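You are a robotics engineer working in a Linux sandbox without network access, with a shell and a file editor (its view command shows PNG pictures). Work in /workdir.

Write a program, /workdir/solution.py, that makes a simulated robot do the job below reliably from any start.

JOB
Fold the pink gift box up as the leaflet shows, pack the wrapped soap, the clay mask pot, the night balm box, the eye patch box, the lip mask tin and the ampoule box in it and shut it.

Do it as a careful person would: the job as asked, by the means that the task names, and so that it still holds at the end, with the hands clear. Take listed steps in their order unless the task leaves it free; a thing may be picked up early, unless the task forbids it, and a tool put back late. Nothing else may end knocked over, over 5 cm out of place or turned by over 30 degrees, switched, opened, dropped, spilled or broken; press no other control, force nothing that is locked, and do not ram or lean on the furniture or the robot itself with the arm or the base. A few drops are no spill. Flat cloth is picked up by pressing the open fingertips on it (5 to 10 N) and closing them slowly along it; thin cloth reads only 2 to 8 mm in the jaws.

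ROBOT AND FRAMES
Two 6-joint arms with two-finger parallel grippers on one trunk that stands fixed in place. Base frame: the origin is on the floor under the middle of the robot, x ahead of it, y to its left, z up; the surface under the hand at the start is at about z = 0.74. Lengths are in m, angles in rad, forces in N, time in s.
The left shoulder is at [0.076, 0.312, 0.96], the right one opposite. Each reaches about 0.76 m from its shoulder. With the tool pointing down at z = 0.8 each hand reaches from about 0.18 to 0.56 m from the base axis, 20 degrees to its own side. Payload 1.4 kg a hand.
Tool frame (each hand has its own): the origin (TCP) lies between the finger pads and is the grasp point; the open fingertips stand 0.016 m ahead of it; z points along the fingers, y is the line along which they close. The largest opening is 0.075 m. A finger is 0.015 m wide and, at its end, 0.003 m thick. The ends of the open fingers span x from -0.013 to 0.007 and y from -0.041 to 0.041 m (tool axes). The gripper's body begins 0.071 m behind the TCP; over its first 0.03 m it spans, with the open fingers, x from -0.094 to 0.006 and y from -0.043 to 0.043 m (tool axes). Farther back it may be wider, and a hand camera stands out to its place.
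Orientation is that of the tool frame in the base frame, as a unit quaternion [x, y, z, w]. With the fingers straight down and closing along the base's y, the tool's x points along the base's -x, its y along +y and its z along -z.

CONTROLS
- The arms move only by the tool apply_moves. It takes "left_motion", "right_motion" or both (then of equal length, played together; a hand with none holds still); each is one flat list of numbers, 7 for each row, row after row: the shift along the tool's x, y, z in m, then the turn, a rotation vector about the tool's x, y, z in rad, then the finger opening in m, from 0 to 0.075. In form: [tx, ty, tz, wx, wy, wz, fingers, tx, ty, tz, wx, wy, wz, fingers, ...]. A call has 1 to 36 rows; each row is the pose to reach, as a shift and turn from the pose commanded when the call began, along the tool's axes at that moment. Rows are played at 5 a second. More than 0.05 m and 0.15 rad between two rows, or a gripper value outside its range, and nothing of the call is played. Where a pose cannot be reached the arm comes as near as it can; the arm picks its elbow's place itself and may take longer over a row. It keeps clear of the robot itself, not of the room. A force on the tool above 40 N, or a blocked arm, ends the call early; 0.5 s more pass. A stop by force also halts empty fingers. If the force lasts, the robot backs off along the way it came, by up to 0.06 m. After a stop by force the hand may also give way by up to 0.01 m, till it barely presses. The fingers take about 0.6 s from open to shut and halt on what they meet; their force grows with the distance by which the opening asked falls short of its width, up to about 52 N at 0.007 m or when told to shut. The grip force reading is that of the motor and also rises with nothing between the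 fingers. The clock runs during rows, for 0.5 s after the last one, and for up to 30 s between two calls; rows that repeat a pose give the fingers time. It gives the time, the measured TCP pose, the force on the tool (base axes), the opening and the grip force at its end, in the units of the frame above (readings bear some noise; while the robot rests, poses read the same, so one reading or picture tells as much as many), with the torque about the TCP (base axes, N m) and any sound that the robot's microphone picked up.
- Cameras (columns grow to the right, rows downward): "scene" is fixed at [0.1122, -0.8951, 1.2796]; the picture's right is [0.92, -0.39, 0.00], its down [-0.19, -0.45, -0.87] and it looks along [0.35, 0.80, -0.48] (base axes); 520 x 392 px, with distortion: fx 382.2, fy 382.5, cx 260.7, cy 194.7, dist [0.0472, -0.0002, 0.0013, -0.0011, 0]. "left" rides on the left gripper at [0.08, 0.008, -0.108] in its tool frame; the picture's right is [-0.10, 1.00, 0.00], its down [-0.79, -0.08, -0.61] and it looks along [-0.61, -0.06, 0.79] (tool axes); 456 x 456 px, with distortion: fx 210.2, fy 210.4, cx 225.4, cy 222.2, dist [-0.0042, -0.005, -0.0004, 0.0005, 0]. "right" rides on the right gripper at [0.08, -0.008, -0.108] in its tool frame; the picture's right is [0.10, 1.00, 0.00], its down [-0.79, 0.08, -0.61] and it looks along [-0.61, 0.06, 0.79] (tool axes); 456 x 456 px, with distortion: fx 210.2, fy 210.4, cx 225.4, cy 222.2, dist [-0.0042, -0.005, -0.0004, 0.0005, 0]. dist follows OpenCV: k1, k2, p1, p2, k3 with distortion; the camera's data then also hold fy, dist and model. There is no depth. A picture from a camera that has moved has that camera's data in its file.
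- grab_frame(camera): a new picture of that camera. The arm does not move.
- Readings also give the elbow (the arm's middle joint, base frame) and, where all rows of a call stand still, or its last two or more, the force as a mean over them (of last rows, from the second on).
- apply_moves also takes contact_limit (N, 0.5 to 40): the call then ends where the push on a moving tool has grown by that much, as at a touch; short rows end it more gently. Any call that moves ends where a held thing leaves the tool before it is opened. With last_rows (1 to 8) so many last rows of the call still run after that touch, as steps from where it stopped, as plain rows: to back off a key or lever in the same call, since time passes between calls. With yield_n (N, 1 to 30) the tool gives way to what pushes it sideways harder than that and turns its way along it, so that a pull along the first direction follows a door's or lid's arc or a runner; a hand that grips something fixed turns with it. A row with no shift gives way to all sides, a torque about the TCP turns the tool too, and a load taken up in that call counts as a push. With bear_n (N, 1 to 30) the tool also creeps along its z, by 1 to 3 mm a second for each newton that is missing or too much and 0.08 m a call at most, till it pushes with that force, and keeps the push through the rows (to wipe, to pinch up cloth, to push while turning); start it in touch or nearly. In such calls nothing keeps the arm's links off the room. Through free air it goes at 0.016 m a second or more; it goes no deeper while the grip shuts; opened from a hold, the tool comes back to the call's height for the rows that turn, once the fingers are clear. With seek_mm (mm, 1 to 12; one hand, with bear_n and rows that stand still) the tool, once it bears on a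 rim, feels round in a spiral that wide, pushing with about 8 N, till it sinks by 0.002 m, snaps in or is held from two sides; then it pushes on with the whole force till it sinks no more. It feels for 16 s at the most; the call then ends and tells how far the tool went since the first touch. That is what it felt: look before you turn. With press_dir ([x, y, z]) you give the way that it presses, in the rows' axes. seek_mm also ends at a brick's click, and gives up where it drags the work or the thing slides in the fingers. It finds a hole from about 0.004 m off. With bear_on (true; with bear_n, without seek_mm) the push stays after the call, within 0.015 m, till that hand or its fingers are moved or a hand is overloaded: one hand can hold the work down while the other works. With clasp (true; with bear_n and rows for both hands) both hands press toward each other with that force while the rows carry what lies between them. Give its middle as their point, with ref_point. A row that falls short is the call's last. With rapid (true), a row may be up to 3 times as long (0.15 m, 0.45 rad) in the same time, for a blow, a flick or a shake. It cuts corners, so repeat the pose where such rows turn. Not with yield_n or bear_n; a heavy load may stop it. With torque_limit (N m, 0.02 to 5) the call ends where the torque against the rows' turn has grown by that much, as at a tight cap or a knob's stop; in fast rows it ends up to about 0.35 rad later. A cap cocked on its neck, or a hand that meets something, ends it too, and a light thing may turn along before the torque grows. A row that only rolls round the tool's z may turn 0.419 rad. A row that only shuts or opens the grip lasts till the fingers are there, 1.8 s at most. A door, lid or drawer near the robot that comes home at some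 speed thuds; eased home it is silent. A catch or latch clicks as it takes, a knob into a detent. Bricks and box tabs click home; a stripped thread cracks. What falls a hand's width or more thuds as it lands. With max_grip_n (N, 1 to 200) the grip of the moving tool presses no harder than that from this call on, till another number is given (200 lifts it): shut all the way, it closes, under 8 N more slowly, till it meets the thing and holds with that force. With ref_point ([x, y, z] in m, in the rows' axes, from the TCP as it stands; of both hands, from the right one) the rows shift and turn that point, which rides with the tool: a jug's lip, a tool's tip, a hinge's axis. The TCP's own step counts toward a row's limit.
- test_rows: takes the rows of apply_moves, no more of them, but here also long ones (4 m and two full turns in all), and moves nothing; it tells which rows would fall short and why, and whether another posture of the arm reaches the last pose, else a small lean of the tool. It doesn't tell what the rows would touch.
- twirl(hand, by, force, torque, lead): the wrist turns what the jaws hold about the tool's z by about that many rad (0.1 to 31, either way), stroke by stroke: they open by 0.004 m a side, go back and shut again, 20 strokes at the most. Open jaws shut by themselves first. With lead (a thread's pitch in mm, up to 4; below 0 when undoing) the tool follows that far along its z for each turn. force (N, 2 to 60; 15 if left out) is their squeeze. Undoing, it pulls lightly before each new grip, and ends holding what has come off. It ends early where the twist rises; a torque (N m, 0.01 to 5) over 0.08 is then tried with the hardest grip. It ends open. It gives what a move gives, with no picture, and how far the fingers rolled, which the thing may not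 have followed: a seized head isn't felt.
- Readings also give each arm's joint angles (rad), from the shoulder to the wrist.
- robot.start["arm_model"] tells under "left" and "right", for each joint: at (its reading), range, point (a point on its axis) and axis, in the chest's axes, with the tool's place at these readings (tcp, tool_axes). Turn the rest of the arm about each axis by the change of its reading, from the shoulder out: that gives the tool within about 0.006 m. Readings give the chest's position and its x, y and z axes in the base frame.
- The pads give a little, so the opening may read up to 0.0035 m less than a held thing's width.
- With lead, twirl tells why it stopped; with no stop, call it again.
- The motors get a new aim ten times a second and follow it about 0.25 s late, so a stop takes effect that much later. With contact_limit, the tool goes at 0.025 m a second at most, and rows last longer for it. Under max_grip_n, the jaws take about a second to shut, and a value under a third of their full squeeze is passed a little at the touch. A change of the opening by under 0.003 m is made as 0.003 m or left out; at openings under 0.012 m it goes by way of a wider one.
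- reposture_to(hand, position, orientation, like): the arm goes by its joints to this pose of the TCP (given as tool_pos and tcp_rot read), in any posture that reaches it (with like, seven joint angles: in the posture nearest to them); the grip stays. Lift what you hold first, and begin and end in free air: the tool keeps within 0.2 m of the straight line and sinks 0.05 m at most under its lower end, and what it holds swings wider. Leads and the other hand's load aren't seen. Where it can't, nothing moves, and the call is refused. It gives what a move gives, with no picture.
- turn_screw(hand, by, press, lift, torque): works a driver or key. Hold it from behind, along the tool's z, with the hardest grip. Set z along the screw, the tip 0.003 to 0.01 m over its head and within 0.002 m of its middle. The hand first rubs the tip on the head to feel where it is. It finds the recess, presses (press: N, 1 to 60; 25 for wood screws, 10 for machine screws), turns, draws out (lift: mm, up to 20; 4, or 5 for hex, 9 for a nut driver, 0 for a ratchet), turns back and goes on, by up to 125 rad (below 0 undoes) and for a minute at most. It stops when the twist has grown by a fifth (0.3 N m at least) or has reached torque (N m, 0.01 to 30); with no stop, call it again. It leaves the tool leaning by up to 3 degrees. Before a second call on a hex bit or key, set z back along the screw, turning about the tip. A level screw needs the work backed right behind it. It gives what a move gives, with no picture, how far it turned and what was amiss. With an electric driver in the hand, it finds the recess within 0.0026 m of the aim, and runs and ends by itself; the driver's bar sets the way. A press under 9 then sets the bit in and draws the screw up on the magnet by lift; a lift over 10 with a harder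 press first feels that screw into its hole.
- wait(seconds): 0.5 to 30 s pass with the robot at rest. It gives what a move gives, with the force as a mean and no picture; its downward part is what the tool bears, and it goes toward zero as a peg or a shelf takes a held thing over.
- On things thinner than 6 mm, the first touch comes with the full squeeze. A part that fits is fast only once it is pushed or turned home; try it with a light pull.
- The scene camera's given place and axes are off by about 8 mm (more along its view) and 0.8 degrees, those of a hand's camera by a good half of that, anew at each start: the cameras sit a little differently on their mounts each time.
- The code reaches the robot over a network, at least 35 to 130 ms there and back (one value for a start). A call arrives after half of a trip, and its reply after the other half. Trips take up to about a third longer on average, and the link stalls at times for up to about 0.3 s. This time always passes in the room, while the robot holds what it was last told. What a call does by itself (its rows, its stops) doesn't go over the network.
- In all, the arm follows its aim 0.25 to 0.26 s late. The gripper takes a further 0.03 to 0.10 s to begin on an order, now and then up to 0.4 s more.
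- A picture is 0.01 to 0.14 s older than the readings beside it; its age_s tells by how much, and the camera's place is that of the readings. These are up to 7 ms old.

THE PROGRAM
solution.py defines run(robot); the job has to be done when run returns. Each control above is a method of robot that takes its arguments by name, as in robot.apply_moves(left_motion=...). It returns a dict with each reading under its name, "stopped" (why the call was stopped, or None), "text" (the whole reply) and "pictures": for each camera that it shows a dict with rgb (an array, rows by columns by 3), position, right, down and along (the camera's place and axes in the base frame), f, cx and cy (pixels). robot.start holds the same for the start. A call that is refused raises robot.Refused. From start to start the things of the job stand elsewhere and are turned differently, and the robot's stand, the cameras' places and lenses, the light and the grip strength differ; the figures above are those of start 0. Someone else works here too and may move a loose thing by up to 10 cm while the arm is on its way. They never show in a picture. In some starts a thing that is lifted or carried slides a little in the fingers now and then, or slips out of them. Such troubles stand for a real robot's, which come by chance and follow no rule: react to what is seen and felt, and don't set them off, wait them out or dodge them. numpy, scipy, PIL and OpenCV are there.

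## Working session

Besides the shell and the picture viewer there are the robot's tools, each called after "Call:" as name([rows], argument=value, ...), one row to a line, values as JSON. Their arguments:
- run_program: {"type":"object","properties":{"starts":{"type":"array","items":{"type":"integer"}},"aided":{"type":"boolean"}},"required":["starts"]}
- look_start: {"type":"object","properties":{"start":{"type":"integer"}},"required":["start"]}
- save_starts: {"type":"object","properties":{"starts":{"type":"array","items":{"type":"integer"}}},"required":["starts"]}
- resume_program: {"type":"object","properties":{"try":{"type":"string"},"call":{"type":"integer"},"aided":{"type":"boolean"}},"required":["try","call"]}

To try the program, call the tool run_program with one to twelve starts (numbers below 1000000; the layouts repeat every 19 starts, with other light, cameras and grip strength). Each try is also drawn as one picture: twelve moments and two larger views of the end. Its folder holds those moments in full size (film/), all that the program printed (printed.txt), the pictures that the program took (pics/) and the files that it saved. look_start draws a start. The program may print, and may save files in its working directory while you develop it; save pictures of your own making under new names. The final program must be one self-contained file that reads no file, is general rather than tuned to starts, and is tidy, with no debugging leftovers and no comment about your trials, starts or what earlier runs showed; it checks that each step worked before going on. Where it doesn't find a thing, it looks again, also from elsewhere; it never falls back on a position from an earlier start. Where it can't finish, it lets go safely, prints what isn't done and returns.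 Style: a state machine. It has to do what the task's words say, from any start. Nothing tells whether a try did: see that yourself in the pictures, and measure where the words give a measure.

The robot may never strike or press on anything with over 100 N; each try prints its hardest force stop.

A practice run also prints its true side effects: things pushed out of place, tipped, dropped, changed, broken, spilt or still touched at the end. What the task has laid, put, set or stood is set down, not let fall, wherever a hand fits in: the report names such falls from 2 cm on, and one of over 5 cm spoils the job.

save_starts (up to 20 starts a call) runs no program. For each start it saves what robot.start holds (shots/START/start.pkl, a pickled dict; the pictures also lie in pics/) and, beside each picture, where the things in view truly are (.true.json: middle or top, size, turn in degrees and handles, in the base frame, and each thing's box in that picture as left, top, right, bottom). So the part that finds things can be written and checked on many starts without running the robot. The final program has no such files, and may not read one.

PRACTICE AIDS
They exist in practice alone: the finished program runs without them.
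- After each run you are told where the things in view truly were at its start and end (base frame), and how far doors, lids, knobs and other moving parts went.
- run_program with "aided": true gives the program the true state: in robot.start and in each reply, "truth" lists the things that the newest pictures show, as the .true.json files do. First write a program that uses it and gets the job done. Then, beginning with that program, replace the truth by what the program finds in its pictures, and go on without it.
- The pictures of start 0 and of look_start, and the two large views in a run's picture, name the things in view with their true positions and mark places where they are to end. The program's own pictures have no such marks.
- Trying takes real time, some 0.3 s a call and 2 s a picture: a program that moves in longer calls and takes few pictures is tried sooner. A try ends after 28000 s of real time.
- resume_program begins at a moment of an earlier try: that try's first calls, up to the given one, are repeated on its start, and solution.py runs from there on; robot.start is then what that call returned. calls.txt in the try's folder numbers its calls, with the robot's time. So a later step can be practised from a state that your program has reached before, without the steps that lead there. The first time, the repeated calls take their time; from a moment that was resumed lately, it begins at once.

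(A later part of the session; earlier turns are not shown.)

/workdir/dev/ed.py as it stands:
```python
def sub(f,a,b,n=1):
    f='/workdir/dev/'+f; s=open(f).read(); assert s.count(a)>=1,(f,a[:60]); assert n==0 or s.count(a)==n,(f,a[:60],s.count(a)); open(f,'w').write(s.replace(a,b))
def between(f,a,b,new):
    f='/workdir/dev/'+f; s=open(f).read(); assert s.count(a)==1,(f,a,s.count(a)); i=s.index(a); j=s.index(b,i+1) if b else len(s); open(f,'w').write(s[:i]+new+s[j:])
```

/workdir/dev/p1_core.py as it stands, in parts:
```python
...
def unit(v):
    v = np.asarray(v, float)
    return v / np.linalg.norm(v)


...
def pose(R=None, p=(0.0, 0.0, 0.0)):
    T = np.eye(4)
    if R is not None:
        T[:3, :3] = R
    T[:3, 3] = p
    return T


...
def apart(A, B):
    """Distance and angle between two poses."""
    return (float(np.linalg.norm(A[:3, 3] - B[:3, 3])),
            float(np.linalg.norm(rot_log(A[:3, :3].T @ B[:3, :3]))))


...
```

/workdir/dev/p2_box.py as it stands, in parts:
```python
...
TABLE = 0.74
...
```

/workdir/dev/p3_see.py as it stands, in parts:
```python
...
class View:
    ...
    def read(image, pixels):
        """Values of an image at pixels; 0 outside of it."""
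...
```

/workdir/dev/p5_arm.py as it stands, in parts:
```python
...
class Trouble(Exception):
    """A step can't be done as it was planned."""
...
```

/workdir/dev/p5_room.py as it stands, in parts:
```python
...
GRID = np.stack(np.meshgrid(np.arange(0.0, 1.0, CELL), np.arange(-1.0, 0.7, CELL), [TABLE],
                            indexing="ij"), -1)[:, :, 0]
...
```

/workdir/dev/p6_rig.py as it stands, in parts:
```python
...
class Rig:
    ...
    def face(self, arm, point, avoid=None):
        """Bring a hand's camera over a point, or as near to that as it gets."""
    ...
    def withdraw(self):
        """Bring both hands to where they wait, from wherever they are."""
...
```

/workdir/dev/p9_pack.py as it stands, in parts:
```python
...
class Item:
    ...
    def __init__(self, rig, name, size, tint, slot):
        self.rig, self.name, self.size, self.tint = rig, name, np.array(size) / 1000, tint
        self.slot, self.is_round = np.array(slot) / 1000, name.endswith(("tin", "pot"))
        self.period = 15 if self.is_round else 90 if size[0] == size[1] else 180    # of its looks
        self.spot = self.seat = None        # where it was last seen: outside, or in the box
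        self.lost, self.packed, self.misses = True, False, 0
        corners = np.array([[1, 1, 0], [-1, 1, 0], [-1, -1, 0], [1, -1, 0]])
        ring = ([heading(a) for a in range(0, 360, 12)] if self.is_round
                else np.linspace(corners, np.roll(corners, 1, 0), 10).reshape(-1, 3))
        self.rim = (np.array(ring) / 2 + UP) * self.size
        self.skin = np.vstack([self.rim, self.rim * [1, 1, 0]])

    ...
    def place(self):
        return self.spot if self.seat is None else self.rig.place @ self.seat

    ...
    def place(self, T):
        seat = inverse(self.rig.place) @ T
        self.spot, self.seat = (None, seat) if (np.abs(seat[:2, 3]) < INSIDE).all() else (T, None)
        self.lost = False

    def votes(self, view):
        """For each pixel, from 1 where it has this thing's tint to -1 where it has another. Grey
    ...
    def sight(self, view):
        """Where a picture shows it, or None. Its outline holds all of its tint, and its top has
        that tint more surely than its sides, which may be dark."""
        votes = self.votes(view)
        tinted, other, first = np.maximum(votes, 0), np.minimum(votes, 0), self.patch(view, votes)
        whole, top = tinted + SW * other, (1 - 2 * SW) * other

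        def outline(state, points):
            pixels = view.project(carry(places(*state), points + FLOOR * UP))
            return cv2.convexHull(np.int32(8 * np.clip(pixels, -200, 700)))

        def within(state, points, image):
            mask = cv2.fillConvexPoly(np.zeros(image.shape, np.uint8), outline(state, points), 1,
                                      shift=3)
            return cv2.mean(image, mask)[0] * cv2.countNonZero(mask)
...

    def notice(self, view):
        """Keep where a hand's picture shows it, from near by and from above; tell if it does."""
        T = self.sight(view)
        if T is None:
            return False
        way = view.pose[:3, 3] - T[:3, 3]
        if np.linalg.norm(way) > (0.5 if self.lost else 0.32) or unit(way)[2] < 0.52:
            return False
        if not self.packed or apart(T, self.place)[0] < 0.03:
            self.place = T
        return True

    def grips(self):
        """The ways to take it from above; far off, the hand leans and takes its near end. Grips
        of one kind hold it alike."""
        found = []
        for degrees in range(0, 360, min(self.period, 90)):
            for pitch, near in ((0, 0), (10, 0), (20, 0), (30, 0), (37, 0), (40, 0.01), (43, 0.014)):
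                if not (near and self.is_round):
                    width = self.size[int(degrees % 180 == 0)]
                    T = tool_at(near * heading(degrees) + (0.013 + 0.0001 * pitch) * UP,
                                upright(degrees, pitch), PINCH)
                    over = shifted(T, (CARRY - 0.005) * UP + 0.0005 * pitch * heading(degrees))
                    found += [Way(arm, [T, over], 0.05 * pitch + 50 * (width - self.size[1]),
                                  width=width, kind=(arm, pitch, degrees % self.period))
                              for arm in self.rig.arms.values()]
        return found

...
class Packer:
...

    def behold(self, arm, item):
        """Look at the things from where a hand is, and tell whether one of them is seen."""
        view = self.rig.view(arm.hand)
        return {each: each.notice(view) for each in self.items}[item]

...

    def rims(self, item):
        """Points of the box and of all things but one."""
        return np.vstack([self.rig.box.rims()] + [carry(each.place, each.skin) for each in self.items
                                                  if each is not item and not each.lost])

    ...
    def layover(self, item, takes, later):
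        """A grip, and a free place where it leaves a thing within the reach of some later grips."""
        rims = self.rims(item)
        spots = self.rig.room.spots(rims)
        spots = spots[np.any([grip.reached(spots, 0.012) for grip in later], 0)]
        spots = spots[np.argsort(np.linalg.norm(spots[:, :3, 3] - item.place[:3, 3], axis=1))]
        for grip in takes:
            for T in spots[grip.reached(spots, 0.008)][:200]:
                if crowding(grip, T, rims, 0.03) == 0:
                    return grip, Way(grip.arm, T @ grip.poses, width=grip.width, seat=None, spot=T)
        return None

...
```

```bash
cd /workdir/dev; cat p8_wall.py; cat x_dev.py; cat /tmp/e.py
```

```text
# ---------------------------------------------------------------- the ears and the front wall

PITCHES = (0, 12, -12, 24, -24)


class Fork(Stroke):
    """The fingers straddle an ear from above, and the wrist rolls it round its crease."""
    LAST = 148

    def __init__(self, box, name, side, lean):
        wall = PANELS[name].parent
        self.first = math.degrees(box.folds[name])
        self.loose = Crease(box, name)
        self.held = Crease(box.folded({wall: math.radians(90 - lean)}), name)
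        self.righting = -0.009 * (UP + Crease(box, wall).out)     # pulls the side upright
        self.side = side                # 1 with the camera towards the ear's tip
        self.expect(name, 0, 120)

    def pose(self, degrees, crease=None):
        crease = crease or self.held
        down = -self.held.axis * np.sign(self.held.axis[2])
        return tool_at(crease.at(0.035 + 0.008 * self.side, degrees),
                       axes(down, self.side * self.held.way(degrees)))

    def hover(self):
        return shifted(self.pose(self.first, self.loose), 0.07 * UP), 0.04

    def poses(self):
        return [self.hover()[0], self.pose(self.first, self.loose), shifted(self.pose(85), 0.07 * UP),
                *map(self.pose, np.linspace(self.first, self.LAST, 4)[1:])]

    def play(self, arm):
        arm.move(self.pose(self.first, self.loose), step=0.02, hold=1)
        arm.settle(0.003)
        arm.move((self.pose(self.first), 0.012), step=0.004)
        arm.move(*map(self.pose, np.linspace(self.first, self.LAST, 18)), width=0.004, hold=6)
        arm.move(*map(self.pose, np.linspace(self.LAST, 85, 8)[1:]))
        arm.move(width=0, max_grip_n=5)
        arm.move(shifted(arm.goal, self.righting), step=0.004, hold=1)
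        arm.move(width=0.025, max_grip_n=200)
        arm.move(shifted(arm.goal, 0.07 * UP))


def fork_ear(rig, name):
    return perform(rig, lambda box, *kind: Fork(box, name, *kind),
                   {(side, lean): 0.2 * lean for side in (1, -1) for lean in (5, 12)}, rig.holds())


class Squeeze(Stroke):
    """One finger backs a side from outside, and the other one lays its ear flat against it."""
    RADIUS = 0.034                      # of the place where the inner finger pushes

    def __init__(self, box, name, side, pitch):
        self.crease = Crease(box.folded({PANELS[name].parent: math.pi / 2}), name)
        self.first = math.degrees(box.folds[name]) - 20
        self.axes = axes(-UP, -side * self.crease.out) @ turn([0, 1, 0], math.radians(pitch))
        top = np.array([0.007 if side > 0 else -0.021, 0.0, TIP[2] - 0.019])
        self.lead = -self.axes @ (top - TIP) @ self.crease.out     # of the edge that meets the ear
        self.expect(name, 50, 115)

    def pose(self, angle, outer=0.002):
        out, inner, _ = self.RADIUS * heading(angle)
        point = (self.crease.point + (out + self.lead * min(1, (180 - angle) / 45)) * self.crease.out
                 + (inner - outer) / 2 * self.crease.up + 0.005 * UP)
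        return tool_at(point, self.axes), max(inner + outer, 0.0)

    def hover(self):
        T, width = self.pose(self.first, 0.014)
        return shifted(T, 0.075 * UP), width

    def path(self):
        return [self.pose(a, np.interp(a, [90, 120, 180], [0.01, 0.002, 0.0]))
                for a in np.linspace(self.first, 180, 14)]

    def poses(self):
        return [T for T, _ in [self.hover(), self.pose(self.first, 0.014)] + self.path()[::-6]]

    def play(self, arm):
        arm.move(self.pose(self.first, 0.014), step=0.025, hold=1)
        arm.settle(0.003)
        arm.move(*self.path(), hold=5, max_grip_n=12)
        T, width = self.pose(65, 0.012)
        arm.move(*self.path()[:3:-1], (T, width), shifted(T, 0.075 * UP), max_grip_n=200)


def squeeze_ear(rig, name):
    return perform(rig, lambda box, *kind: Squeeze(box, name, *kind),
                   {(side, pitch): 0.1 * abs(pitch) + 3 * (side < 0) for side in (1, -1)
                    for pitch in (0, 15, -15, 28, -28)}, rig.holds())


def back_pins(rig):
    return rig.holds([("floor", -0.055)])


def scoop_inner(rig):
    return perform(rig, lambda box, *kind: Scoop(box, "inner", *kind), kinds_of((15, 7), PITCHES),
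                   back_pins(rig))


def strip(wall, bend, radius):
    """A place on the inner wall, as (outward, up) from the front wall's crease, for an angle of
    the front wall and of the inner wall against it."""
    return (0.056 * heading(wall) + radius * heading(wall + bend))[:2]


class Lift(Stroke):
    """The fingers pinch the standing inner wall and draw the front wall up by it."""
    watched, outcomes = (0.0, 0.08), [choices(6.0, front=(0, 60), inner=(45, 100))]

    def __init__(self, box, side, lean, pitch):
        self.crease = Crease(box, "front", side * (0.012 + 0.0005 * pitch))
        self.side, self.lean, self.pitch = side, lean, pitch
        self.wall = raised(box, "front")
        self.slant = min(self.wall + raised(box, "inner"), 90 + lean)

    def pose(self, wall, slant):
        out, up = strip(wall, slant - wall, 0.036)
        return tool_at(self.crease.point + out * self.crease.out + up * UP,
                       self.crease.grip(slant, self.side, self.pitch))

    def hover(self):
        return shifted(self.pose(self.wall, self.slant), 0.06 * UP), 0.04

    def path(self):
        return list(map(self.pose, np.linspace(self.wall, 66, 10),
                        np.linspace(self.slant, 90 + self.lean, 10)))

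    def retreat(self):
        end = self.pose(38, 90 + self.lean)
        return [end, shifted(end, -0.045 * end[:3, 2])]

    def poses(self):
        return [self.hover()[0], *self.path()[::3], self.retreat()[1]]

    def play(self, arm):
        arm.move(self.path()[0], step=0.02, hold=1)
        arm.settle(0.003)
        arm.move(width=0, hold=2, max_grip_n=20)
        arm.move(*self.path(), hold=4)
        low, away = self.retreat()
        arm.move(low, step=0.012)
        arm.move(width=0.04, hold=1, max_grip_n=200)
        arm.move(away)


def lift_front(rig):
    return perform(rig, Lift, kinds_of((25, 15, 6), PITCHES), back_pins(rig))


class Tuck(Stroke):
    """The open hand leans over the front wall. The outer finger raises the wall and backs it,
    while the inner one folds the inner wall down over the ears. Then the hand holds the double
    wall together, and the other one presses its ridge down till the tabs click into the floor."""
    LEAN = 45
    watched = (0.0, 0.05)
    outcomes = [[folds | {"top": 0.25} for folds in choices(7.0, front=(20, 90), inner=(50, 110))]
                + [dict.fromkeys(("front", "inner", "top"), math.pi / 2)]]

    def __init__(self, box, side, pitch, aside, hold_pitch):
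        self.crease = Crease(box, "front", side * (0.012 + 0.0005 * pitch))
        self.side, self.pitch, self.first = side, pitch, raised(box, "front")
        crease = Crease(box, "front", aside)
        self.holding = tool_at(crease.point - 0.0024 * crease.out + 0.024 * UP,
                               crease.grip(90, side, hold_pitch))

    def pose(self, outer, lean, width):
        """With the outer fingertip at a place, as (outward, up) from the crease."""
        point = self.crease.point + outer[0] * self.crease.out + outer[1] * UP
        return tool_at(point, self.crease.grip(90 - lean, self.side, self.pitch),
                       [0.0015, -self.side * width / 2, TIP[2]]), width

    def hover(self, height=0.09):
        out, up = strip(self.first, 0, 0)
        return self.pose((out + 0.016, max(up - 0.018, 0.011) + height), self.LEAN, OPEN)

    def raising(self):
        return [self.pose(0.043 * heading(self.first + t * (90 - self.first)) + [0.005 * (1 - t), 0, 0],
                          self.LEAN + 7 * t, OPEN) for t in np.linspace(0, 1, 7)]

    def poised(self, off):
        """With the front wall upright, and the inner fingertip over the inner wall."""
        return self.pose((off, 0.043), self.LEAN + 7, 0.046)

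    def tucking(self, bend, off):
        inner = strip(90, bend, 0.032)
        outer = np.array([0.0, np.interp(bend, [60, 90, 120, 150], [0.043, 0.036, 0.03, 0.024])])
        lean = math.degrees(math.atan2(inner[1] - outer[1], 1e-6 + outer[0] - inner[0]))
        return self.pose(outer + [off, 0], np.clip(lean, 0, self.LEAN),
                         float(np.linalg.norm(inner - outer)))

    def poses(self):
        return [T for T, _ in (self.hover(), self.hover(0), self.raising()[-1], self.tucking(110, 0),
                               self.tucking(165, 0))] + [shifted(self.holding, 0.06 * UP), self.holding]

    def fold(self, arm, off):
        """Close on the two walls, and give way again if the inner one sticks."""
        arm.move(self.poised(off), step=0.004, hold=1, max_grip_n=200)
        arm.settle(0.002)
        arm.move(self.tucking(80, off), step=0.005, hold=1)
        arm.settle(0.002)
        for bend in (100, 115, 130, 145, 160, 180):
            arm.move(self.tucking(bend, off), step=0.005, hold=1, max_grip_n=20)
            if arm.get("gripper_width") > arm.width + 0.009:
                arm.move(self.tucking(110, off), self.tucking(80, off), step=0.008, max_grip_n=200)
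                return False
        return True

    def latch(self, arm, press):
        rig, other = arm.rig, arm.other
        arm.move(self.holding, width=0.014, step=0.015, hold=1, max_grip_n=200)
        arm.settle(0.002)
        arm.move(width=0, hold=2, max_grip_n=10)
        other.lift_off()
        rig.join(other, rig.place @ press.poses[1], press.width)
        rig.heard = ""
        for aside in (0.0, 0.005, -0.005):
            T = shifted(rig.place @ press.poses[0], aside * self.crease.out)
            with contextlib.suppress(Halt):
                other.bear(T, carry(T, TIP), 30.0)
                arm.move(width=0.012, hold=2, max_grip_n=200)
            arm.move(width=0, hold=2, max_grip_n=10)
            other.lift_off()
            if "click" in rig.heard:
                break

    def play(self, arm, press):
        arm.move(self.hover(0), step=0.02, hold=1)
        arm.settle(0.002)
        arm.move(*self.raising(), hold=1)
        if any(self.fold(arm, off) for off in (0.001, 0.0, -0.002, 0.003)):
            arm.move(width=0, hold=2, max_grip_n=40)
            self.latch(arm, press)
            arm.move(width=0.04, hold=2, max_grip_n=200)
            arm.move(shifted(arm.goal, 0.06 * UP))
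        else:
            arm.move(self.poised(0), *self.raising()[::-1], self.hover(0), self.hover())


def ridge_presses(rig):
    """The ways to press on the front wall's ridge, with the fingertips staggered across it."""
    found = []
    for u, across, half, pitch in itertools.product(
            (-0.075, -0.05, 0.05, 0.075), (20, 35, 50, -20, -35, -50), (90, 270), (0, 15, -15)):
        T = tool_at([u, 0.071, TABLE + 0.056], upright(half + across, pitch))
        found += [Way(arm, [T, shifted(T, 0.045 * UP)], 0.1 * abs(pitch), beside=slice(-1, None),
                      width=0.008 / abs(heading(across)[1]) - PAD) for arm in rig.arms.values()]
    return found


def tuck_front(rig):
    return perform(rig, Tuck, {(side, pitch, aside, held): 0.1 * abs(pitch) + 0.03 * abs(held)
                               for side in (1, -1) for pitch in PITCHES for aside in (0.06, -0.06)
                               for held in (0, 25 * side * np.sign(-aside))},
                   back_pins(rig), ridge_presses(rig))


# ---------------------------------------------------------------- the lid

class Hoist(Stroke):
    """The fingers pinch a wing, which turns between them, and raise the lid and the back wall."""
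    watched, outcomes = (0.0, -0.08), [choices(5.0, back=(0, 70), lid=(-10, 20))]

    def __init__(self, box, wing, pitch, last):
        self.box, self.wing, sign = box, wing, PANELS[wing].out[0]
        self.first, self.last = raised(box, "back"), last
        self.spot = [sign * 0.1235, -0.2405, 0.0]
        self.axes = (box.frame()[:3, :3] @ turn([0, 1, 0], sign * (math.pi / 2 - box.folds[wing]))
                     @ upright(-90, pitch))

    def pose(self, back, lift=0.0):
        T = self.box.folded({"back": math.radians(back)}).frames()[self.wing]
        return tool_at(carry(T, self.spot) + lift * UP, self.axes, [0.001, 0.0, 0.009])

    def hover(self):
        return self.pose(self.first, 0.07), 0.04

    def poses(self):
        return [self.hover()[0], self.pose(self.first), self.pose(40, 0.055), self.pose(self.last)]

    def play(self, arm):
        arm.move(self.pose(self.first, 0.03), hold=1)
        arm.settle()
        arm.move(self.pose(self.first), step=0.015, hold=1)
        arm.move(width=0, hold=2, max_grip_n=4)
        arm.move(*[self.pose(a, 0.005) for a in np.linspace(self.first, self.last, 18)], hold=3)
        arm.move(*[self.pose(a, 0.005) for a in np.linspace(self.last, 40, 9)])
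        arm.move(width=0.016, hold=1, max_grip_n=200)
        arm.move(shifted(arm.goal, -0.05 * self.axes[:, 2]))


def hoist_back(rig):
    return perform(rig, Hoist, {(wing, pitch, last): 0.1 * abs(pitch) + 0.25 * (82 - last)
                                for wing in ("far wing", "near wing") for pitch in (0, 12, -12, 22)
                                for last in (82, 72, 62)},
                   rig.holds([("floor", 0.02), ("floor", 0.04)], [{"back": math.radians(78)}]),
                   arms=[rig.right])


class Nudge:
    """The shut fingers lean over the front wall. They back the box, and then push the flap in."""

    def __init__(self, box, side, pitch):
        self.crease, self.side = Crease(box, "front"), side
        self.axes = self.crease.grip(60, side, pitch)

    def at(self, v, z):
        return tool_at(self.crease.point + (v - 0.0745) * self.crease.out + z * UP, self.axes,
                       [0.0015, self.side * PAD, TIP[2]])

    def on(self, gape, fold, clear=0.0):
        """For the angle by which the lid is still open, and that of the flap."""
        v, z, _ = (0.142 * heading(gape) + 0.029 * heading(gape - fold)
                   + clear * heading(gape - fold + 90) + [-0.0765, 0.052, 0.0])
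        return self.at(v, z)

    def poses(self):
        return [self.at(0.078, 0.035), self.at(0.12, 0.1), self.on(30, 48, 0.04), self.at(0.061, 0.06)]


class Shut(Stroke):
    """The shut fingers get behind the lid's end and carry it over. Then they go astride its hinge:
    one backs the back wall, and the other lowers the lid while the other hand pushes the flap in."""
    LEAN = 35
    watched = (0.0, -0.03)
    outcomes = [choices(5.0, back=(20, 90), lid=(0, 95)), choices(5.0, flap=(10, 95))]

    def __init__(self, box, side, pitch):
        self.crease, self.side, self.pitch = Crease(box, "back"), side, pitch
        self.back, self.first = raised(box, "back"), raised(box, "back") + raised(box, "lid")

    def behind(self, slant, clear=0.0):
        """For an angle of the lid over the table behind the box."""
        back = np.interp(slant, [self.first, max(98, self.first + 20)], [self.back, 90])
        edge = self.crease.at(0.052, back) + 0.142 * self.crease.way(slant)
        depth, along = np.interp(slant, [60, 100], [0.012, 0.025]), max(slant, 90 - self.LEAN)
        return tool_at(edge - depth * self.crease.way(along)
                       + (0.003 + clear) * self.crease.way(along - 90),
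                       self.crease.grip(90 - self.LEAN, self.side, self.pitch))

    def astride(self, gape, ahead=0.048, lean=38, width=0.06):
        """For the angle by which the lid is still open, with the front fingertip on it."""
        point = (self.crease.point - ahead * self.crease.out
                 + (0.0528 + ahead * math.tan(math.radians(gape))) * UP)
        return tool_at(point, self.crease.grip(90 - lean, self.side, self.pitch),
                       [0.0015, self.side * width / 2, TIP[2]]), width

    def hover(self):
        T = self.behind(self.first, 0.022)
        return shifted(T, -0.07 * T[:3, 2]), 0.0

    def poses(self):
        return [self.hover()[0], self.behind(self.first, 0.022), self.behind(max(self.first, 100)),
                self.astride(34, 0.092, 24, 0)[0], *(self.astride(gape)[0] for gape in (55, 30, -10))]

    def play(self, arm, aid):
        rig, other = arm.rig, arm.other
        backing, away = Nudge(rig.box, *aid.kind).poses()[:2]
        rig.join(other, away, 0.0)
        other.move(shifted(backing, -0.012 * self.crease.out), step=0.02, hold=1)
        other.settle(0.002)
        other.move(backing, step=0.006)
        arm.move(self.behind(self.first, 0.022), step=0.025, hold=1)
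        arm.settle(0.003)
        slants = np.arange(self.first, max(135, self.first + 1), 4)
        arm.move(*map(self.behind, slants[:max(1, (slants < 122).sum())]))
        other.move(away, step=0.02)
        arm.move(*map(self.behind, slants[slants >= 122]))
        arm.move(self.astride(34, 0.092, 24, 0), self.astride(30, 0.044, 22, OPEN),
                 self.astride(30, 0.044, 38, OPEN), self.astride(30), step=0.008, hold=1)
        rig.estimate.assume("back", math.radians(89), 0.04)
        rig.estimate.assume("lid", math.radians(58), 0.1)
        rig.estimate.loosen(0.15, "flap")
        other.move(Nudge(rig.box, *aid.kind).on(30, 48, 0.04), step=0.025, hold=1)
        for _ in range(2):
            rig.glance(other)
            self.crease = Crease(rig.box, "back")
            arm.move(self.astride(30), hold=1)
            arm.settle()
        self.close(arm, Nudge(rig.box, *aid.kind))

    def close(self, arm, nudge):
        other = arm.other
        other.move(nudge.on(30, 48, 0.02), hold=1)
        other.settle()
        other.move(*[nudge.on(30, fold) for fold in (55, 70, 85, 97)], step=0.008, hold=1)
        other.settle()
        for gape, z in ((24, 0.079), (18, 0.068), (13, 0.06)):
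            arm.move(self.astride(gape))
            other.move(nudge.at(0.061, z), step=0.008, hold=1)
            other.settle(0.002)
        arm.move(self.astride(6), hold=1)
        other.move(nudge.at(0.09, 0.075), nudge.at(0.12, 0.1), step=0.015)
        free = arm.get("force")[2]
        for gape in (0, -5, -10, -15):
            arm.move(self.astride(gape), step=0.004, hold=1)
            if arm.get("force")[2] > max(free, 3) + 6:
                break
        arm.move(self.astride(0, width=0.07), self.astride(55, width=0.07), step=0.015)


def shut_lid(rig):
    kinds = {(side, pitch): 0.1 * abs(pitch) for side in (1, -1) for pitch in (0, -15, -28)}
    nudges = [Way(rig.left, Nudge(rig.model, side, pitch).poses(), 0.1 * abs(pitch),
                  kind=(side, pitch), beside=slice(-2, None))
              for side in (1, -1) for pitch in (0, 15, -15, 28, -28)]
    return perform(rig, Shut, kinds, aids=nudges, arms=[rig.right])


# ---- development harness
import pickle, os, copy, time, io, inspect, traceback
np.set_printoptions(linewidth=220,suppress=True,precision=3)
INRUN='runs' in os.getcwd()
LOG=open('log.txt','w') if INRUN else None
NAMES={'right side':'near','left side':'far','front wall':'front','wall top':'top','inner wall':'inner','back wall':'back','lid':'lid','lid flap':'flap','right lid wing':'near wing','left lid wing':'far wing','right front ear':'near front ear','left front ear':'far front ear','right back ear':'near back ear','left back ear':'far back ear'}
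ITEMS=['wrapped soap','clay mask pot','night balm box','eye patch box','lip mask tin','ampoule box']
CHEAT=False; RESUME=None; UNTIL=None; MAXT=3000; MAXFAIL=4
class D:
    n=0; log={}; T={}; fresh=[]; tag=''; prints=0; fails=0
class Enough(Exception): pass
def say(*a): print(f'#{D.n}',*a,file=LOG,flush=True)
def print(*a,**k):
    import builtins
    if 'file' not in k and INRUN: say('PRINT',*a); D.prints+=1
    else: builtins.print(*a,**k)
_call=Rig.call
def _note(rig,r):
    if r.get('truth'): D.fresh=[t['name'].replace('pink gift box ','') for t in r['truth']]
    for t in r.get('truth') or []: D.T[t['name'].replace('pink gift box ','')]=t
    D.log[D.n]=dict(last={k:v for k,v in rig.reading.items() if k not in('pictures','truth','arm_model')},T=dict(D.T),fresh=list(D.fresh),pics=dict(r.get('pictures') or {}),tag=D.tag,aim={h:a.aim for h,a in rig.arms.items()},mem={'tag':D.tag})
def _logged(rig,name,**kw):
    if rig.reading['time']>MAXT: raise Enough('time')
    r=_call(rig,name,**kw); D.n+=1; _note(rig,r)
    if name not in('grab_frame','test_rows'):
        f=inspect.currentframe().f_back; who=[]
        while f and len(who)<2:
            if f.f_code.co_name not in('move','call','main','run','<module>','<genexpr>','_perform') and not (f.f_code.co_name=='play' and isinstance(f.f_locals.get('self'),Arm)): who.append(f.f_code.co_name)
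            f=f.f_back
        for h in HANDS:
            if h+'_motion' in kw: st(rig.arms[h],'  '+'<'.join(who))
    if name=='apply_moves' and 'out of reach' in r['text']: say('SHORT',[x for x in r['text'].split('\n') if 'out of reach' in x][0][55:])
    if r.get('stopped'): say('STOP',r['stopped'][:110])
    if r.get('heard'): say('SOUND',r['heard'])
    return r
Rig.call=_logged
def truebox():
    b=D.T['pink gift box']; return Box(b['centre'][0],b['centre'][1],np.radians((b['yaw']+360)%360-180),{v:np.radians(D.T[k]['now']) for k,v in NAMES.items() if k in D.T})
def short(n): return ''.join(w[0] if i or ' ' in n else w for i,w in enumerate(n.split()))
def truth():
    if 'pink gift box' not in D.T: return ''
    b=D.T['pink gift box']
    return f"[{b['centre'][0]*1000:.0f} {b['centre'][1]*1000:.0f} {(b['centre'][2]-0.741)*1000:.0f} y{(b['yaw']+360)%360-180:.0f} t{b['tilt']}] "+' '.join(f"{short(v)}={D.T[k]['now']:.0f}" for k,v in NAMES.items() if k in D.fresh and abs(D.T[k]['now'])>0.7)
def st(arm,tag=''):
    T=arm.tool(); say(tag,arm.hand[0],'tip',((carry(T,TIP)-[0,0,TABLE])*1000).round().astype(int),'err',((carry(T,TIP)-carry(arm.goal,TIP))*1000).round().astype(int),f"w {arm.get('gripper_width')*1000:.1f} g {arm.get('grip_force'):.0f} F",np.round(arm.get('force')).astype(int),truth())
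class _P(pickle.Pickler):
    def persistent_id(s,o): return o.__name__ if isinstance(o,type) and globals().get(o.__name__) is o and o.__module__==__name__ else None
class _U(pickle.Unpickler):
    def persistent_load(s,i): return globals()[i]
def Pick(o):
    f=io.BytesIO(); _P(f).dump(o); return f.getvalue()
def Unpick(b): return _U(io.BytesIO(b)).load()
def snap(job):
    rig=job.rig; robot=rig.robot; keep=rig.reading; rig.robot=None
    rig.reading={k:v for k,v in keep.items() if k not in('pictures','truth')}
    D.log[D.n]['state']=Pick(job); rig.robot=robot; rig.reading=keep
_turn=Job.take_turn
def _take_turn(job):
    if UNTIL and job.waiting[0][1]==UNTIL: raise Enough('until')
    snap(job); D.tag=job.waiting[0][1]; say('TURN',D.tag,job.turns,f"t={job.rig.reading['time']:.0f}"); before=D.prints; _turn(job)
    D.fails=D.fails+1 if D.prints>before else 0
    if D.fails>=MAXFAIL: raise Enough('troubles')
Job.take_turn=_take_turn
_perform0=perform
def _perform(rig,plan,kinds,*a,**k):
    def told(box,*kind):
        s=plan(box,*kind)
        if box.x!=0: say('STROKE',type(s).__name__,[n for n in PANELS if hasattr(s,'outcomes') and n in s.outcomes[0][0]],kind)
        return s
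    t=time.time(); ok=_perform0(rig,told,kinds,*a,**k)
    if not ok: say('NOROOM',f'{time.time()-t:.0f}s')
    return ok
perform=_perform
_slide=Rig.slide
def _logged_slide(rig,goal):
    say('SLIDE','by %.0f %.0f %.0f'%tuple((goal-rig.estimate.mean[:3])*[1000,1000,57.3]),'haul' if rig.handles() else 'drag'); _slide(rig,goal)
Rig.slide=_logged_slide
def main(job): job.run()
def run(robot):
    if RESUME:
        L=pickle.load(open(f'/workdir/runs/{RESUME[0]}/log.pkl','rb')); D.n=RESUME[1]; e=L[D.n]; D.T=dict(e['T']); D.fresh=e['fresh']
        D.log={0:L[0],D.n:e}; job=Unpick(e['state']); job.rig.robot=robot; job.waiting=list(Job.STATES[-len(job.waiting):]); del L
    else:
        job=Job(robot); _note(job.rig,robot.start); D.log[0]['start']={k:v for k,v in robot.start.items() if k!='pictures'}
    try: main(job)
    except (Trouble,Enough) as e: say('END',repr(e))
    except Exception: say('CRASH',traceback.format_exc())
    finally: say('FIN',f"t={job.rig.reading['time']:.0f}",truth()); pickle.dump(D.log,open('log.pkl','wb'))
_update=Estimate.update
def _logged_update(E,views,groups=()):
    before=Pick((E,[(v.camera,v.given,v.pivot,v.gain,np.packbits(v.free>0)) for v in views],list(groups))); t=time.time()
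    mean0,cov0=E.mean.copy(),E.cov.copy()
    ok=_update(E,views,groups); D.log[D.n].setdefault('updates',[]).append(before); o=''
    if 'pink gift box' in D.T:
        b=truebox(); c=carry(E.box.frame(),[0,0.002,0]); o=f"err {np.array([(c[0]-b.x)*1000,(c[1]-b.y)*1000,np.degrees(E.mean[2]-b.yaw)]).round(1)} "
        o+=' '.join(f"{short(v)} {E.angle(v):.0f}/{D.T[k]['now']:.0f}{'' if k in D.fresh else '?'}" if k in D.T else f"{short(v)} {E.angle(v):.0f}/-" for k,v in NAMES.items() if abs(E.angle(v))>2.5 or abs(D.T.get(k,{}).get('now',0))>2.5)
    else: o=' '.join(f"{short(v)} {E.angle(v):.0f}" for v in NAMES.values() if abs(E.angle(v))>2.5)
    bad=False
    if 'pink gift box' in D.T and D.n>0:
        wrong=[v for k,v in NAMES.items() if k in D.fresh and v not in('top','inner') and abs(E.angle(v)-D.T[k]['now'])>10]
        bad=not ok or wrong or np.hypot(c[0]-b.x,c[1]-b.y)>0.013 or ('inner wall' in D.fresh and abs(E.angle('top')+E.angle('inner')-np.degrees(b.folds['top']+b.folds['inner']))>14)
    say('GLANCE' if inspect.currentframe().f_back.f_code.co_name=='glance' else 'LOOK','BAD' if bad else 'good',ok,f'{E.agreement:.2f} at {E.mean[0]:.3f} {E.mean[1]:.3f} {np.degrees(E.mean[2]):.0f}',o,f'{time.time()-t:.1f}s')
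    if bad and CHEAT:
        E.mean,E.cov=mean0,cov0
        c=carry(b.frame(),[0,-0.002,0]); E.place(Box(c[0],c[1],b.yaw),0.003)
        for k,v in NAMES.items():
            if k in D.fresh: E.assume(v,np.radians(D.T[k]['now']),0.03)
        return True
    return ok
Estimate.update=_logged_update
def tv(*names):
    inv={v:k for k,v in NAMES.items()}
    return ' '.join(f"{short(n)}={D.T[inv[n]]['now']:.1f}{'' if inv[n] in D.fresh else '?'}" for n in names if inv[n] in D.T)
def local(arm):
    return (carry(inverse(truebox().frame()),carry(arm.tool(),TIP))*1000+[0,2,0]).round().astype(int)
def item_err(it):
    t=D.T.get(it.name)
    if t is None: return ''
    T=it.place; dy=(math.degrees(math.atan2(T[1,0],T[0,0]))-t['yaw']+it.period/2)%it.period-it.period/2
    return f"{it.name[:3]} {(T[0,3]-t['centre'][0])*1000:.0f},{(T[1,3]-t['centre'][1])*1000:.0f}"+('' if it.is_round else f",{dy:.0f}")+('' if it.name in D.fresh else '?')
def item_true(it):
    t=D.T.get(it.name)
    if t is None or 'pink gift box' not in D.T: return ''
    c=carry(inverse(truebox().frame()),t['centre'])*1000+[0,2,0]
    return f"{it.name[:3]} true uvz {c.round().astype(int)} yaw {(t['yaw']-D.T['pink gift box']['yaw'])%180:.0f} tilt {t['tilt']}"
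_notice=Item.notice
def _logged_notice(it,view):
    ok=_notice(it,view)
    if ok: D.seen.append(item_err(it) or it.name[:3])
    return ok
Item.notice=_logged_notice
_behold=Packer.behold
def _logged_behold(P,arm,item):
    D.seen=[]; before=[(i.place,i.lost) for i in P.items]; ok=_behold(P,arm,item)
    D.log[D.n]['behold']=(arm.hand,before,D.lastview.pose,np.packbits(D.lastview.free>0))
    say('SEE',inspect.currentframe().f_back.f_code.co_name,item.name[:3],ok,'|',' | '.join(D.seen),'||',item_true(item)); return ok
Packer.behold=_logged_behold
_view=Rig.view
def _logged_view(rig,camera):
    D.lastview=_view(rig,camera); return D.lastview
Rig.view=_logged_view
_fetch=Packer.fetch
def _logged_fetch(P,item,grip,put):
    say('FETCH',item.name,grip.arm.hand,grip.kind[1:],f'w{grip.width*1000:.0f}','seat %.0f %.0f %.0f'%tuple((put.seat[:3,3]-[0,0,FLOOR])*1000) if put.seat is not None else 'spot %.2f %.2f'%tuple(put.spot[:2,3]),f'{put.cost:.1f}')
    return _fetch(P,item,grip,put)
Packer.fetch=_logged_fetch
MAXT=700
def main(job):
    job.waiting=[s for s in Job.STATES if s[1] in('survey','pack')]
    job.run()
```

```bash
cd /workdir/dev; cat ed.py; cat y.sh seq.sh pk.sh at.sh; cat > /tmp/ed1.py <<'EOF'
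exec(open('/workdir/dev/ed.py').read())
f='p9_pack.py'
sub(f,"""        whole, top = tinted + SW * other, (1 - 2 * SW) * other
""","""        sides = 0.15 if self.is_round else 0.33
        whole, top = tinted + sides * other, (1 - 2 * sides) * other
""")
between(f,"    def notice(self, view):","    def grips(self):",'''    def notice(self, view, sought):
        """Keep where a hand's picture shows it, from near by and from above; tell if it does.
        A lost thing is taken for seen only about a point where things are sought."""
        T = None if self.lost and sought is None else self.sight(view)
        if T is None:
            return False
        way = view.pose[:3, 3] - T[:3, 3]
        if unit(way)[2] < 0.47 or (np.linalg.norm(T[:3, 3] - sought) > 0.17 if self.lost
                                   else np.linalg.norm(way) > 0.32):
            return False
        if not self.packed or apart(T, self.place)[0] < 0.03:
            self.place = T
        return True

''')
between(f,"    def behold(self, arm, item):","    def rims(self, item):",'''    def behold(self, arm, item, sought=None):
        """Look at the things from where a hand is, and tell whether one of them is seen."""
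        view = self.rig.view(arm.hand)
        return {each: each.notice(view, sought) for each in self.items}[item]

    def search(self, item):
        """Look for a thing where it was, where the scene camera shows it and the other lost
        ones, and all round."""
        rig = self.rig
        rig.withdraw()
        scene = rig.view("scene")
        guesses = {each: each.sight(scene) for each in self.items if each.lost}
        crowd = [T[:3, 3] for T in [*guesses.values(), *self.first_places] if T is not None]
        middle = np.median(crowd or [rig.place[:3, 3]], 0)
        likely = [T[:3, 3] for T in (item.place, guesses[item]) if T is not None]
        likely.insert(len(likely) if self.first_places else 0, middle)
        table = GRID[::28, ::28][(rig.room.inside > 0.03)[::28, ::28]]
        table = table[np.argsort(np.linalg.norm(table - middle, axis=1))]
        for point in [*likely, *table[table[:, 0] < 0.72][:10]]:
            arm = rig.left if point[1] > -0.15 else rig.right
            point = np.r_[point[:2] + rig.dice.normal(0, 0.01, 2), TABLE]
            rig.face(arm, point, arm.goal)
            if self.behold(arm, item, point):
                return
        raise Trouble(f"the {item.name} isn't in sight")

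    @property
    def first_places(self):
        return [each.first for each in self.items if each.first is not None]

''')
sub(f,"""        self.spot = self.seat = None        # where it was last seen: outside, or in the box
""","""        self.spot = self.seat = None        # where it was last seen: outside, or in the box
        self.first = None                   # where it was first seen
""")
sub(f,"""        self.lost = False

    def votes""","""        self.lost, self.first = False, T if self.first is None else self.first

    def votes""")
sub(f,"""        spots = self.rig.room.spots(rims)
""","""        spots = self.rig.room.spots(rims)
        tray = cdist(spots[:, :3, 3], [T[:3, 3] for T in self.first_places]).min(1) < 0.12
        spots = spots[~tray]
""")
EOF
python3 /tmp/ed1.py; cat /tmp/dryp.py | head -60
```

```text
def sub(f,a,b,n=1):
    f='/workdir/dev/'+f; s=open(f).read(); assert s.count(a)>=1,(f,a[:60]); assert n==0 or s.count(a)==n,(f,a[:60],s.count(a)); open(f,'w').write(s.replace(a,b))
def between(f,a,b,new):
    f='/workdir/dev/'+f; s=open(f).read(); assert s.count(a)==1,(f,a,s.count(a)); i=s.index(a); j=s.index(b,i+1) if b else len(s); open(f,'w').write(s[:i]+new+s[j:])
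#!/bin/bash
# usage: y.sh < experiment  (all tidy parts + harness + main(rig))
cd /workdir; cat dev/p[1-9]*_*.py dev/x_dev.py - > solution.py; python3 -m py_compile solution.py
#!/bin/bash
# seq.sh RUN : one line per start: strokes with the true outcome
python3 - "$1" <<'PY'
import sys,glob,re
for d in sorted(glob.glob('/workdir/runs/'+sys.argv[1]+'*')):
    o=[];cur=None
    for l in open(d+'/log.txt'):
        w=l.split()
        if len(w)<2 or not w[0].startswith('#'): continue
        if w[1]=='STROKE':
            m=re.match(r"\S+ STROKE (\w+) \[(.*?)\]",l); names=[''.join(x[0] for x in n.split()) if ' ' in n else n for n in re.findall(r"'(.*?)'",m[2])]
            if cur is None: cur=(m[1],names); o.append(m[1][:3]+':'+names[0][:4])
        elif w[1]=='LOOK' and cur:
            v=[re.search(r' '+n+r' (\S+)',l) for n in cur[1]]; o[-1]+='='+','.join(x[1].split('/')[-1].strip('?') if x else '0' for x in v)+('!' if w[2]=='BAD' else ''); cur=None
        elif w[1]=='SLIDE': o.append('>')
        elif w[1]=='TURN' and w[3]=='0': o.append(f'|{w[0]} {w[4]}')
        elif w[1]=='PRINT': o.append('<'+w[0]+' '+l.split(': ',1)[-1].strip()[:42]+'>')
        elif w[1] in('CRASH','END','NOROOM'): o.append(' '.join(w[:3]))
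        elif w[1]=='SOUND': o.append('~'+w[2][:5])
    r=[]
    for x in o:
        if r and r[-1][0]==x: r[-1][1]+=1
        else: r.append([x,1])
    print(d.split('/')[-1],' '.join(x+(f'*{n}' if n>1 else '') for x,n in r))
PY
#!/bin/bash
# pk.sh RUN: packing summary
for d in /workdir/runs/$1*; do echo -n "== $(basename $d)"; W=220 /workdir/dev/at.sh $(basename $d) ${2:-0} ${3:-99999} 'SEE|FETCH|PRINT|STOP|SLIDE|CRASH|SOUND|GLANCE BAD|TURN pack 0|TURN shut' | python3 -c "
import sys,re
on=False
for l in sys.stdin:
    l=l.strip(); w=l.split()
    if w[1]=='TURN': on=w[2]=='pack'; continue
    if not on: continue
    if w[1]=='SEE':
        own=re.search(r'\| '+w[3]+r' (\S+) \|',l); print(w[2][0]+':'+(own[1] if own else 'no'),l.split('||')[-1].replace('true uvz','').replace('tilt 0','')[5:] if w[2]=='deliver' else '',end='')
    elif w[1]=='FETCH':
        m=re.match(r'(\S+) FETCH (...).* (left|right) \((\d+), (\d+)\) (.*)',l); print('\n'+m[1],m[2],m[3][0]+m[4],m[6],end=' | ')
    elif w[1]!='STOP': print('<'+l.replace('PRINT pack the goods: ','').replace(' hand was stopped','').replace('the force on the tool passed its limit at','F')[:90]+'>',end=' ')
"; echo; done
#!/bin/bash
# at.sh RUN FROM TO [regex]: the log between two calls
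awk -v a=$2 -v b=$3 '{n=substr($1,2)+0} n>=a&&n<=b' /workdir/runs/$1/log.txt | sed -e 's/np\.\(int\|float\)64//g' -e 's/<perform//; s/<play//; s/ tip / /; s/\[ */[/g; s/  */ /g' -e 's/(the readings.*//' | grep -E "${4:-.}" | cut -c1-${W:-150}
exec(open('/workdir/dev/lib.py').read())
PREP=pickle.load(open('/tmp/prep.pkl','rb'))
def dry(k,at=None):
    r=R_(); r.start=start(k); job=Job(r); rig=job.rig; E=rig.estimate; out=[]; t0=time.time(); P=job.packer; TT=truth(k)
    pic,T,b=PREP[k]; v=View(pic); v.pose=T; E.place(Box(*b),0.001); rig.room=Room(v,rig.box)
    def slide(goal): out.append('>%.0f,%.0f,%.0f'%(goal[0]*100,goal[1]*100,np.degrees(goal[2]))); E.mean[:3]=goal
    rig.slide=slide
    for n in CREASES: E.mean[SLOT[n]]=np.radians({'back':40,'lid':5,'flap':45}.get(n,88))
    for it in P.items:
        t=TT[it.name]; it.place=pose(turn(UP,math.radians(t['yaw'])),[*t['centre'][:2],FLOOR])
    def fetch(item,grip,put):
        out.append(f"{item.name[:3]}{grip.arm.hand[0]}{grip.kind[1]}"+('' if put.seat is not None else '@%.0f,%.0f'%tuple(put.spot[:2,3]*100))+(f'({put.cost:.0f})' if put.seat is not None else ''))
        if put.seat is None: item.place=put.spot
        else: item.place,item.packed=rig.place@put.seat,True
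    P.fetch=fetch
    try:
        for _ in range(25):
            if P.step(): break
    except Trouble as e: out.append('TROUBLE '+str(e))
    print(k,'%.0f,%.0f,%.0f'%(b[0]*100,b[1]*100,np.degrees(b[2])),' '.join(out),'%.0fs'%(time.time()-t0),flush=True)
for k in eval(sys.argv[1]): dry(k)
```

```bash
cd /workdir; python3 /tmp/dryp.py "range(0,19)" 2>&1 | cut -c1-200; cat > /tmp/e.py <<'EOF'
MAXT=3200
MAXFAIL=5
EOF
dev/y.sh < /tmp/e.py
```

```text
0 42,-21,4 lipr20(2) eyel0@30,14 eyer0(0) clar30(3) wral0@30,14 wrar0(0) nigl30@50,-4 nigr0(1) ampl20@48,-4 ampr0(0) 2s
1 41,-15,0 lipl20(2) eyel0@36,10 eyer0(0) clal20(2) >38,-10,-13 wral10(1) nigl37(5) ampl30(4) 2s
2 38,-12,-28 lipl0(0) eyel0@30,14 eyer0(0) clal0(1) wral10(1) nigl30@44,2 nigr10(2) ampl20(3) 2s
3 39,-29,19 lipr0(0) eyer20(3) clar0(1) wral0@38,-10 wrar0(0) nigr30(5) ampl10@38,-10 ampr0(0) 2s
4 37,-28,-15 lipr0(0) eyer30(4) clar30(2) wral0@32,12 wrar0(0) nigl30@50,-10 nigr0(1) ampl30@46,-8 ampr0(0) 2s
5 44,-20,-4 lipr30(3) eyel0@32,12 eyer0(0) >38,-15,-4 clal10(2) wral20(3) nigl30(5) ampl30@44,2 ampr0(0) 3s
6 36,-22,1 lipr0(0) eyer30(4) clar30(3) wral0@44,-4 wrar0(0) nigl37(5) ampl0@44,-4 ampr0(0) 2s
7 45,-31,5 lipr0(0) eyer30(4) clar30(3) wral0@30,14 wrar0(0) nigl30@52,-8 nigr0(1) ampl20@46,-8 ampr0(0) 2s
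8 49,-12,-22 lipl0@40,8 lipr0(0) eyel0@40,6 eyer10(2) clal30(2) wral30@40,8 wrar0(0) nigl40@50,4 nigr20(2) ampl40@42,6 ampr0(0) 4s
9 40,-28,-6 lipr0(0) eyer30(5) clar30(3) wral0@32,12 wrar0(1) nigl30@48,-8 nigr0(1) ampl30@48,-8 ampr0(0) 2s
10 44,-23,-14 lipr20(2) eyel0@36,10 eyer0(0) clar37(5) wral0@36,10 wrar0(0) nigl37@50,-6 nigr0(1) ampl30@50,-6 ampr0(0) 3s
11 41,-21,13 lipr0(0) eyel0@30,14 eyer0(0) clar30(3) wral0@30,14 wrar0(0) nigl37(5) ampl20@42,-6 ampr0(0) 3s
12 40,-15,-7 lipr30(3) eyel0@32,12 eyer0(0) clal10(2) >37,-11,-7 wral10(1) nigl20(4) ampl20(3) 2s
13 45,-23,-14 lipr20(2) eyel0@34,-2 eyer0(0) clar30(3) wral0@38,-4 wrar0(0) nigl30@50,-6 nigr0(1) ampl40@50,-6 ampr0(0) 3s
14 40,-10,1 lipl0(0) eyel0@34,12 eyer0(0) clal0(1) wral20(3) nigl20(2) ampl30(4) 2s
15 50,-22,-5 lipl0@44,2 lipr0(0) eyel0@40,8 eyer0(0) clal30@50,-4 clar0(1) wral30@46,0 wrar0(0) nigl43@50,-4 nigr0(1) ampl43@50,-4 ampr0(0) 5s
16 39,-26,-21 lipr0(0) eyer30(4) clar20(2) wral0@30,12 wrar0(0) nigr40@52,-10 nigr10(2) ampl37@52,-10 ampr0(0) 2s
17 42,-18,0 lipr30(3) eyel0@32,12 eyer0(0) clal20(3) wral0@32,12 wrar0(0) nigl30@48,0 nigr0(1) ampl20@46,0 ampr0(0) 3s
18 32,-25,4 lipr0(0) eyer30(4) clar0(3) >35,-16,4 wral20(3) nigl20(2) ampl37@52,-10 ampr0(0) 2s
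```

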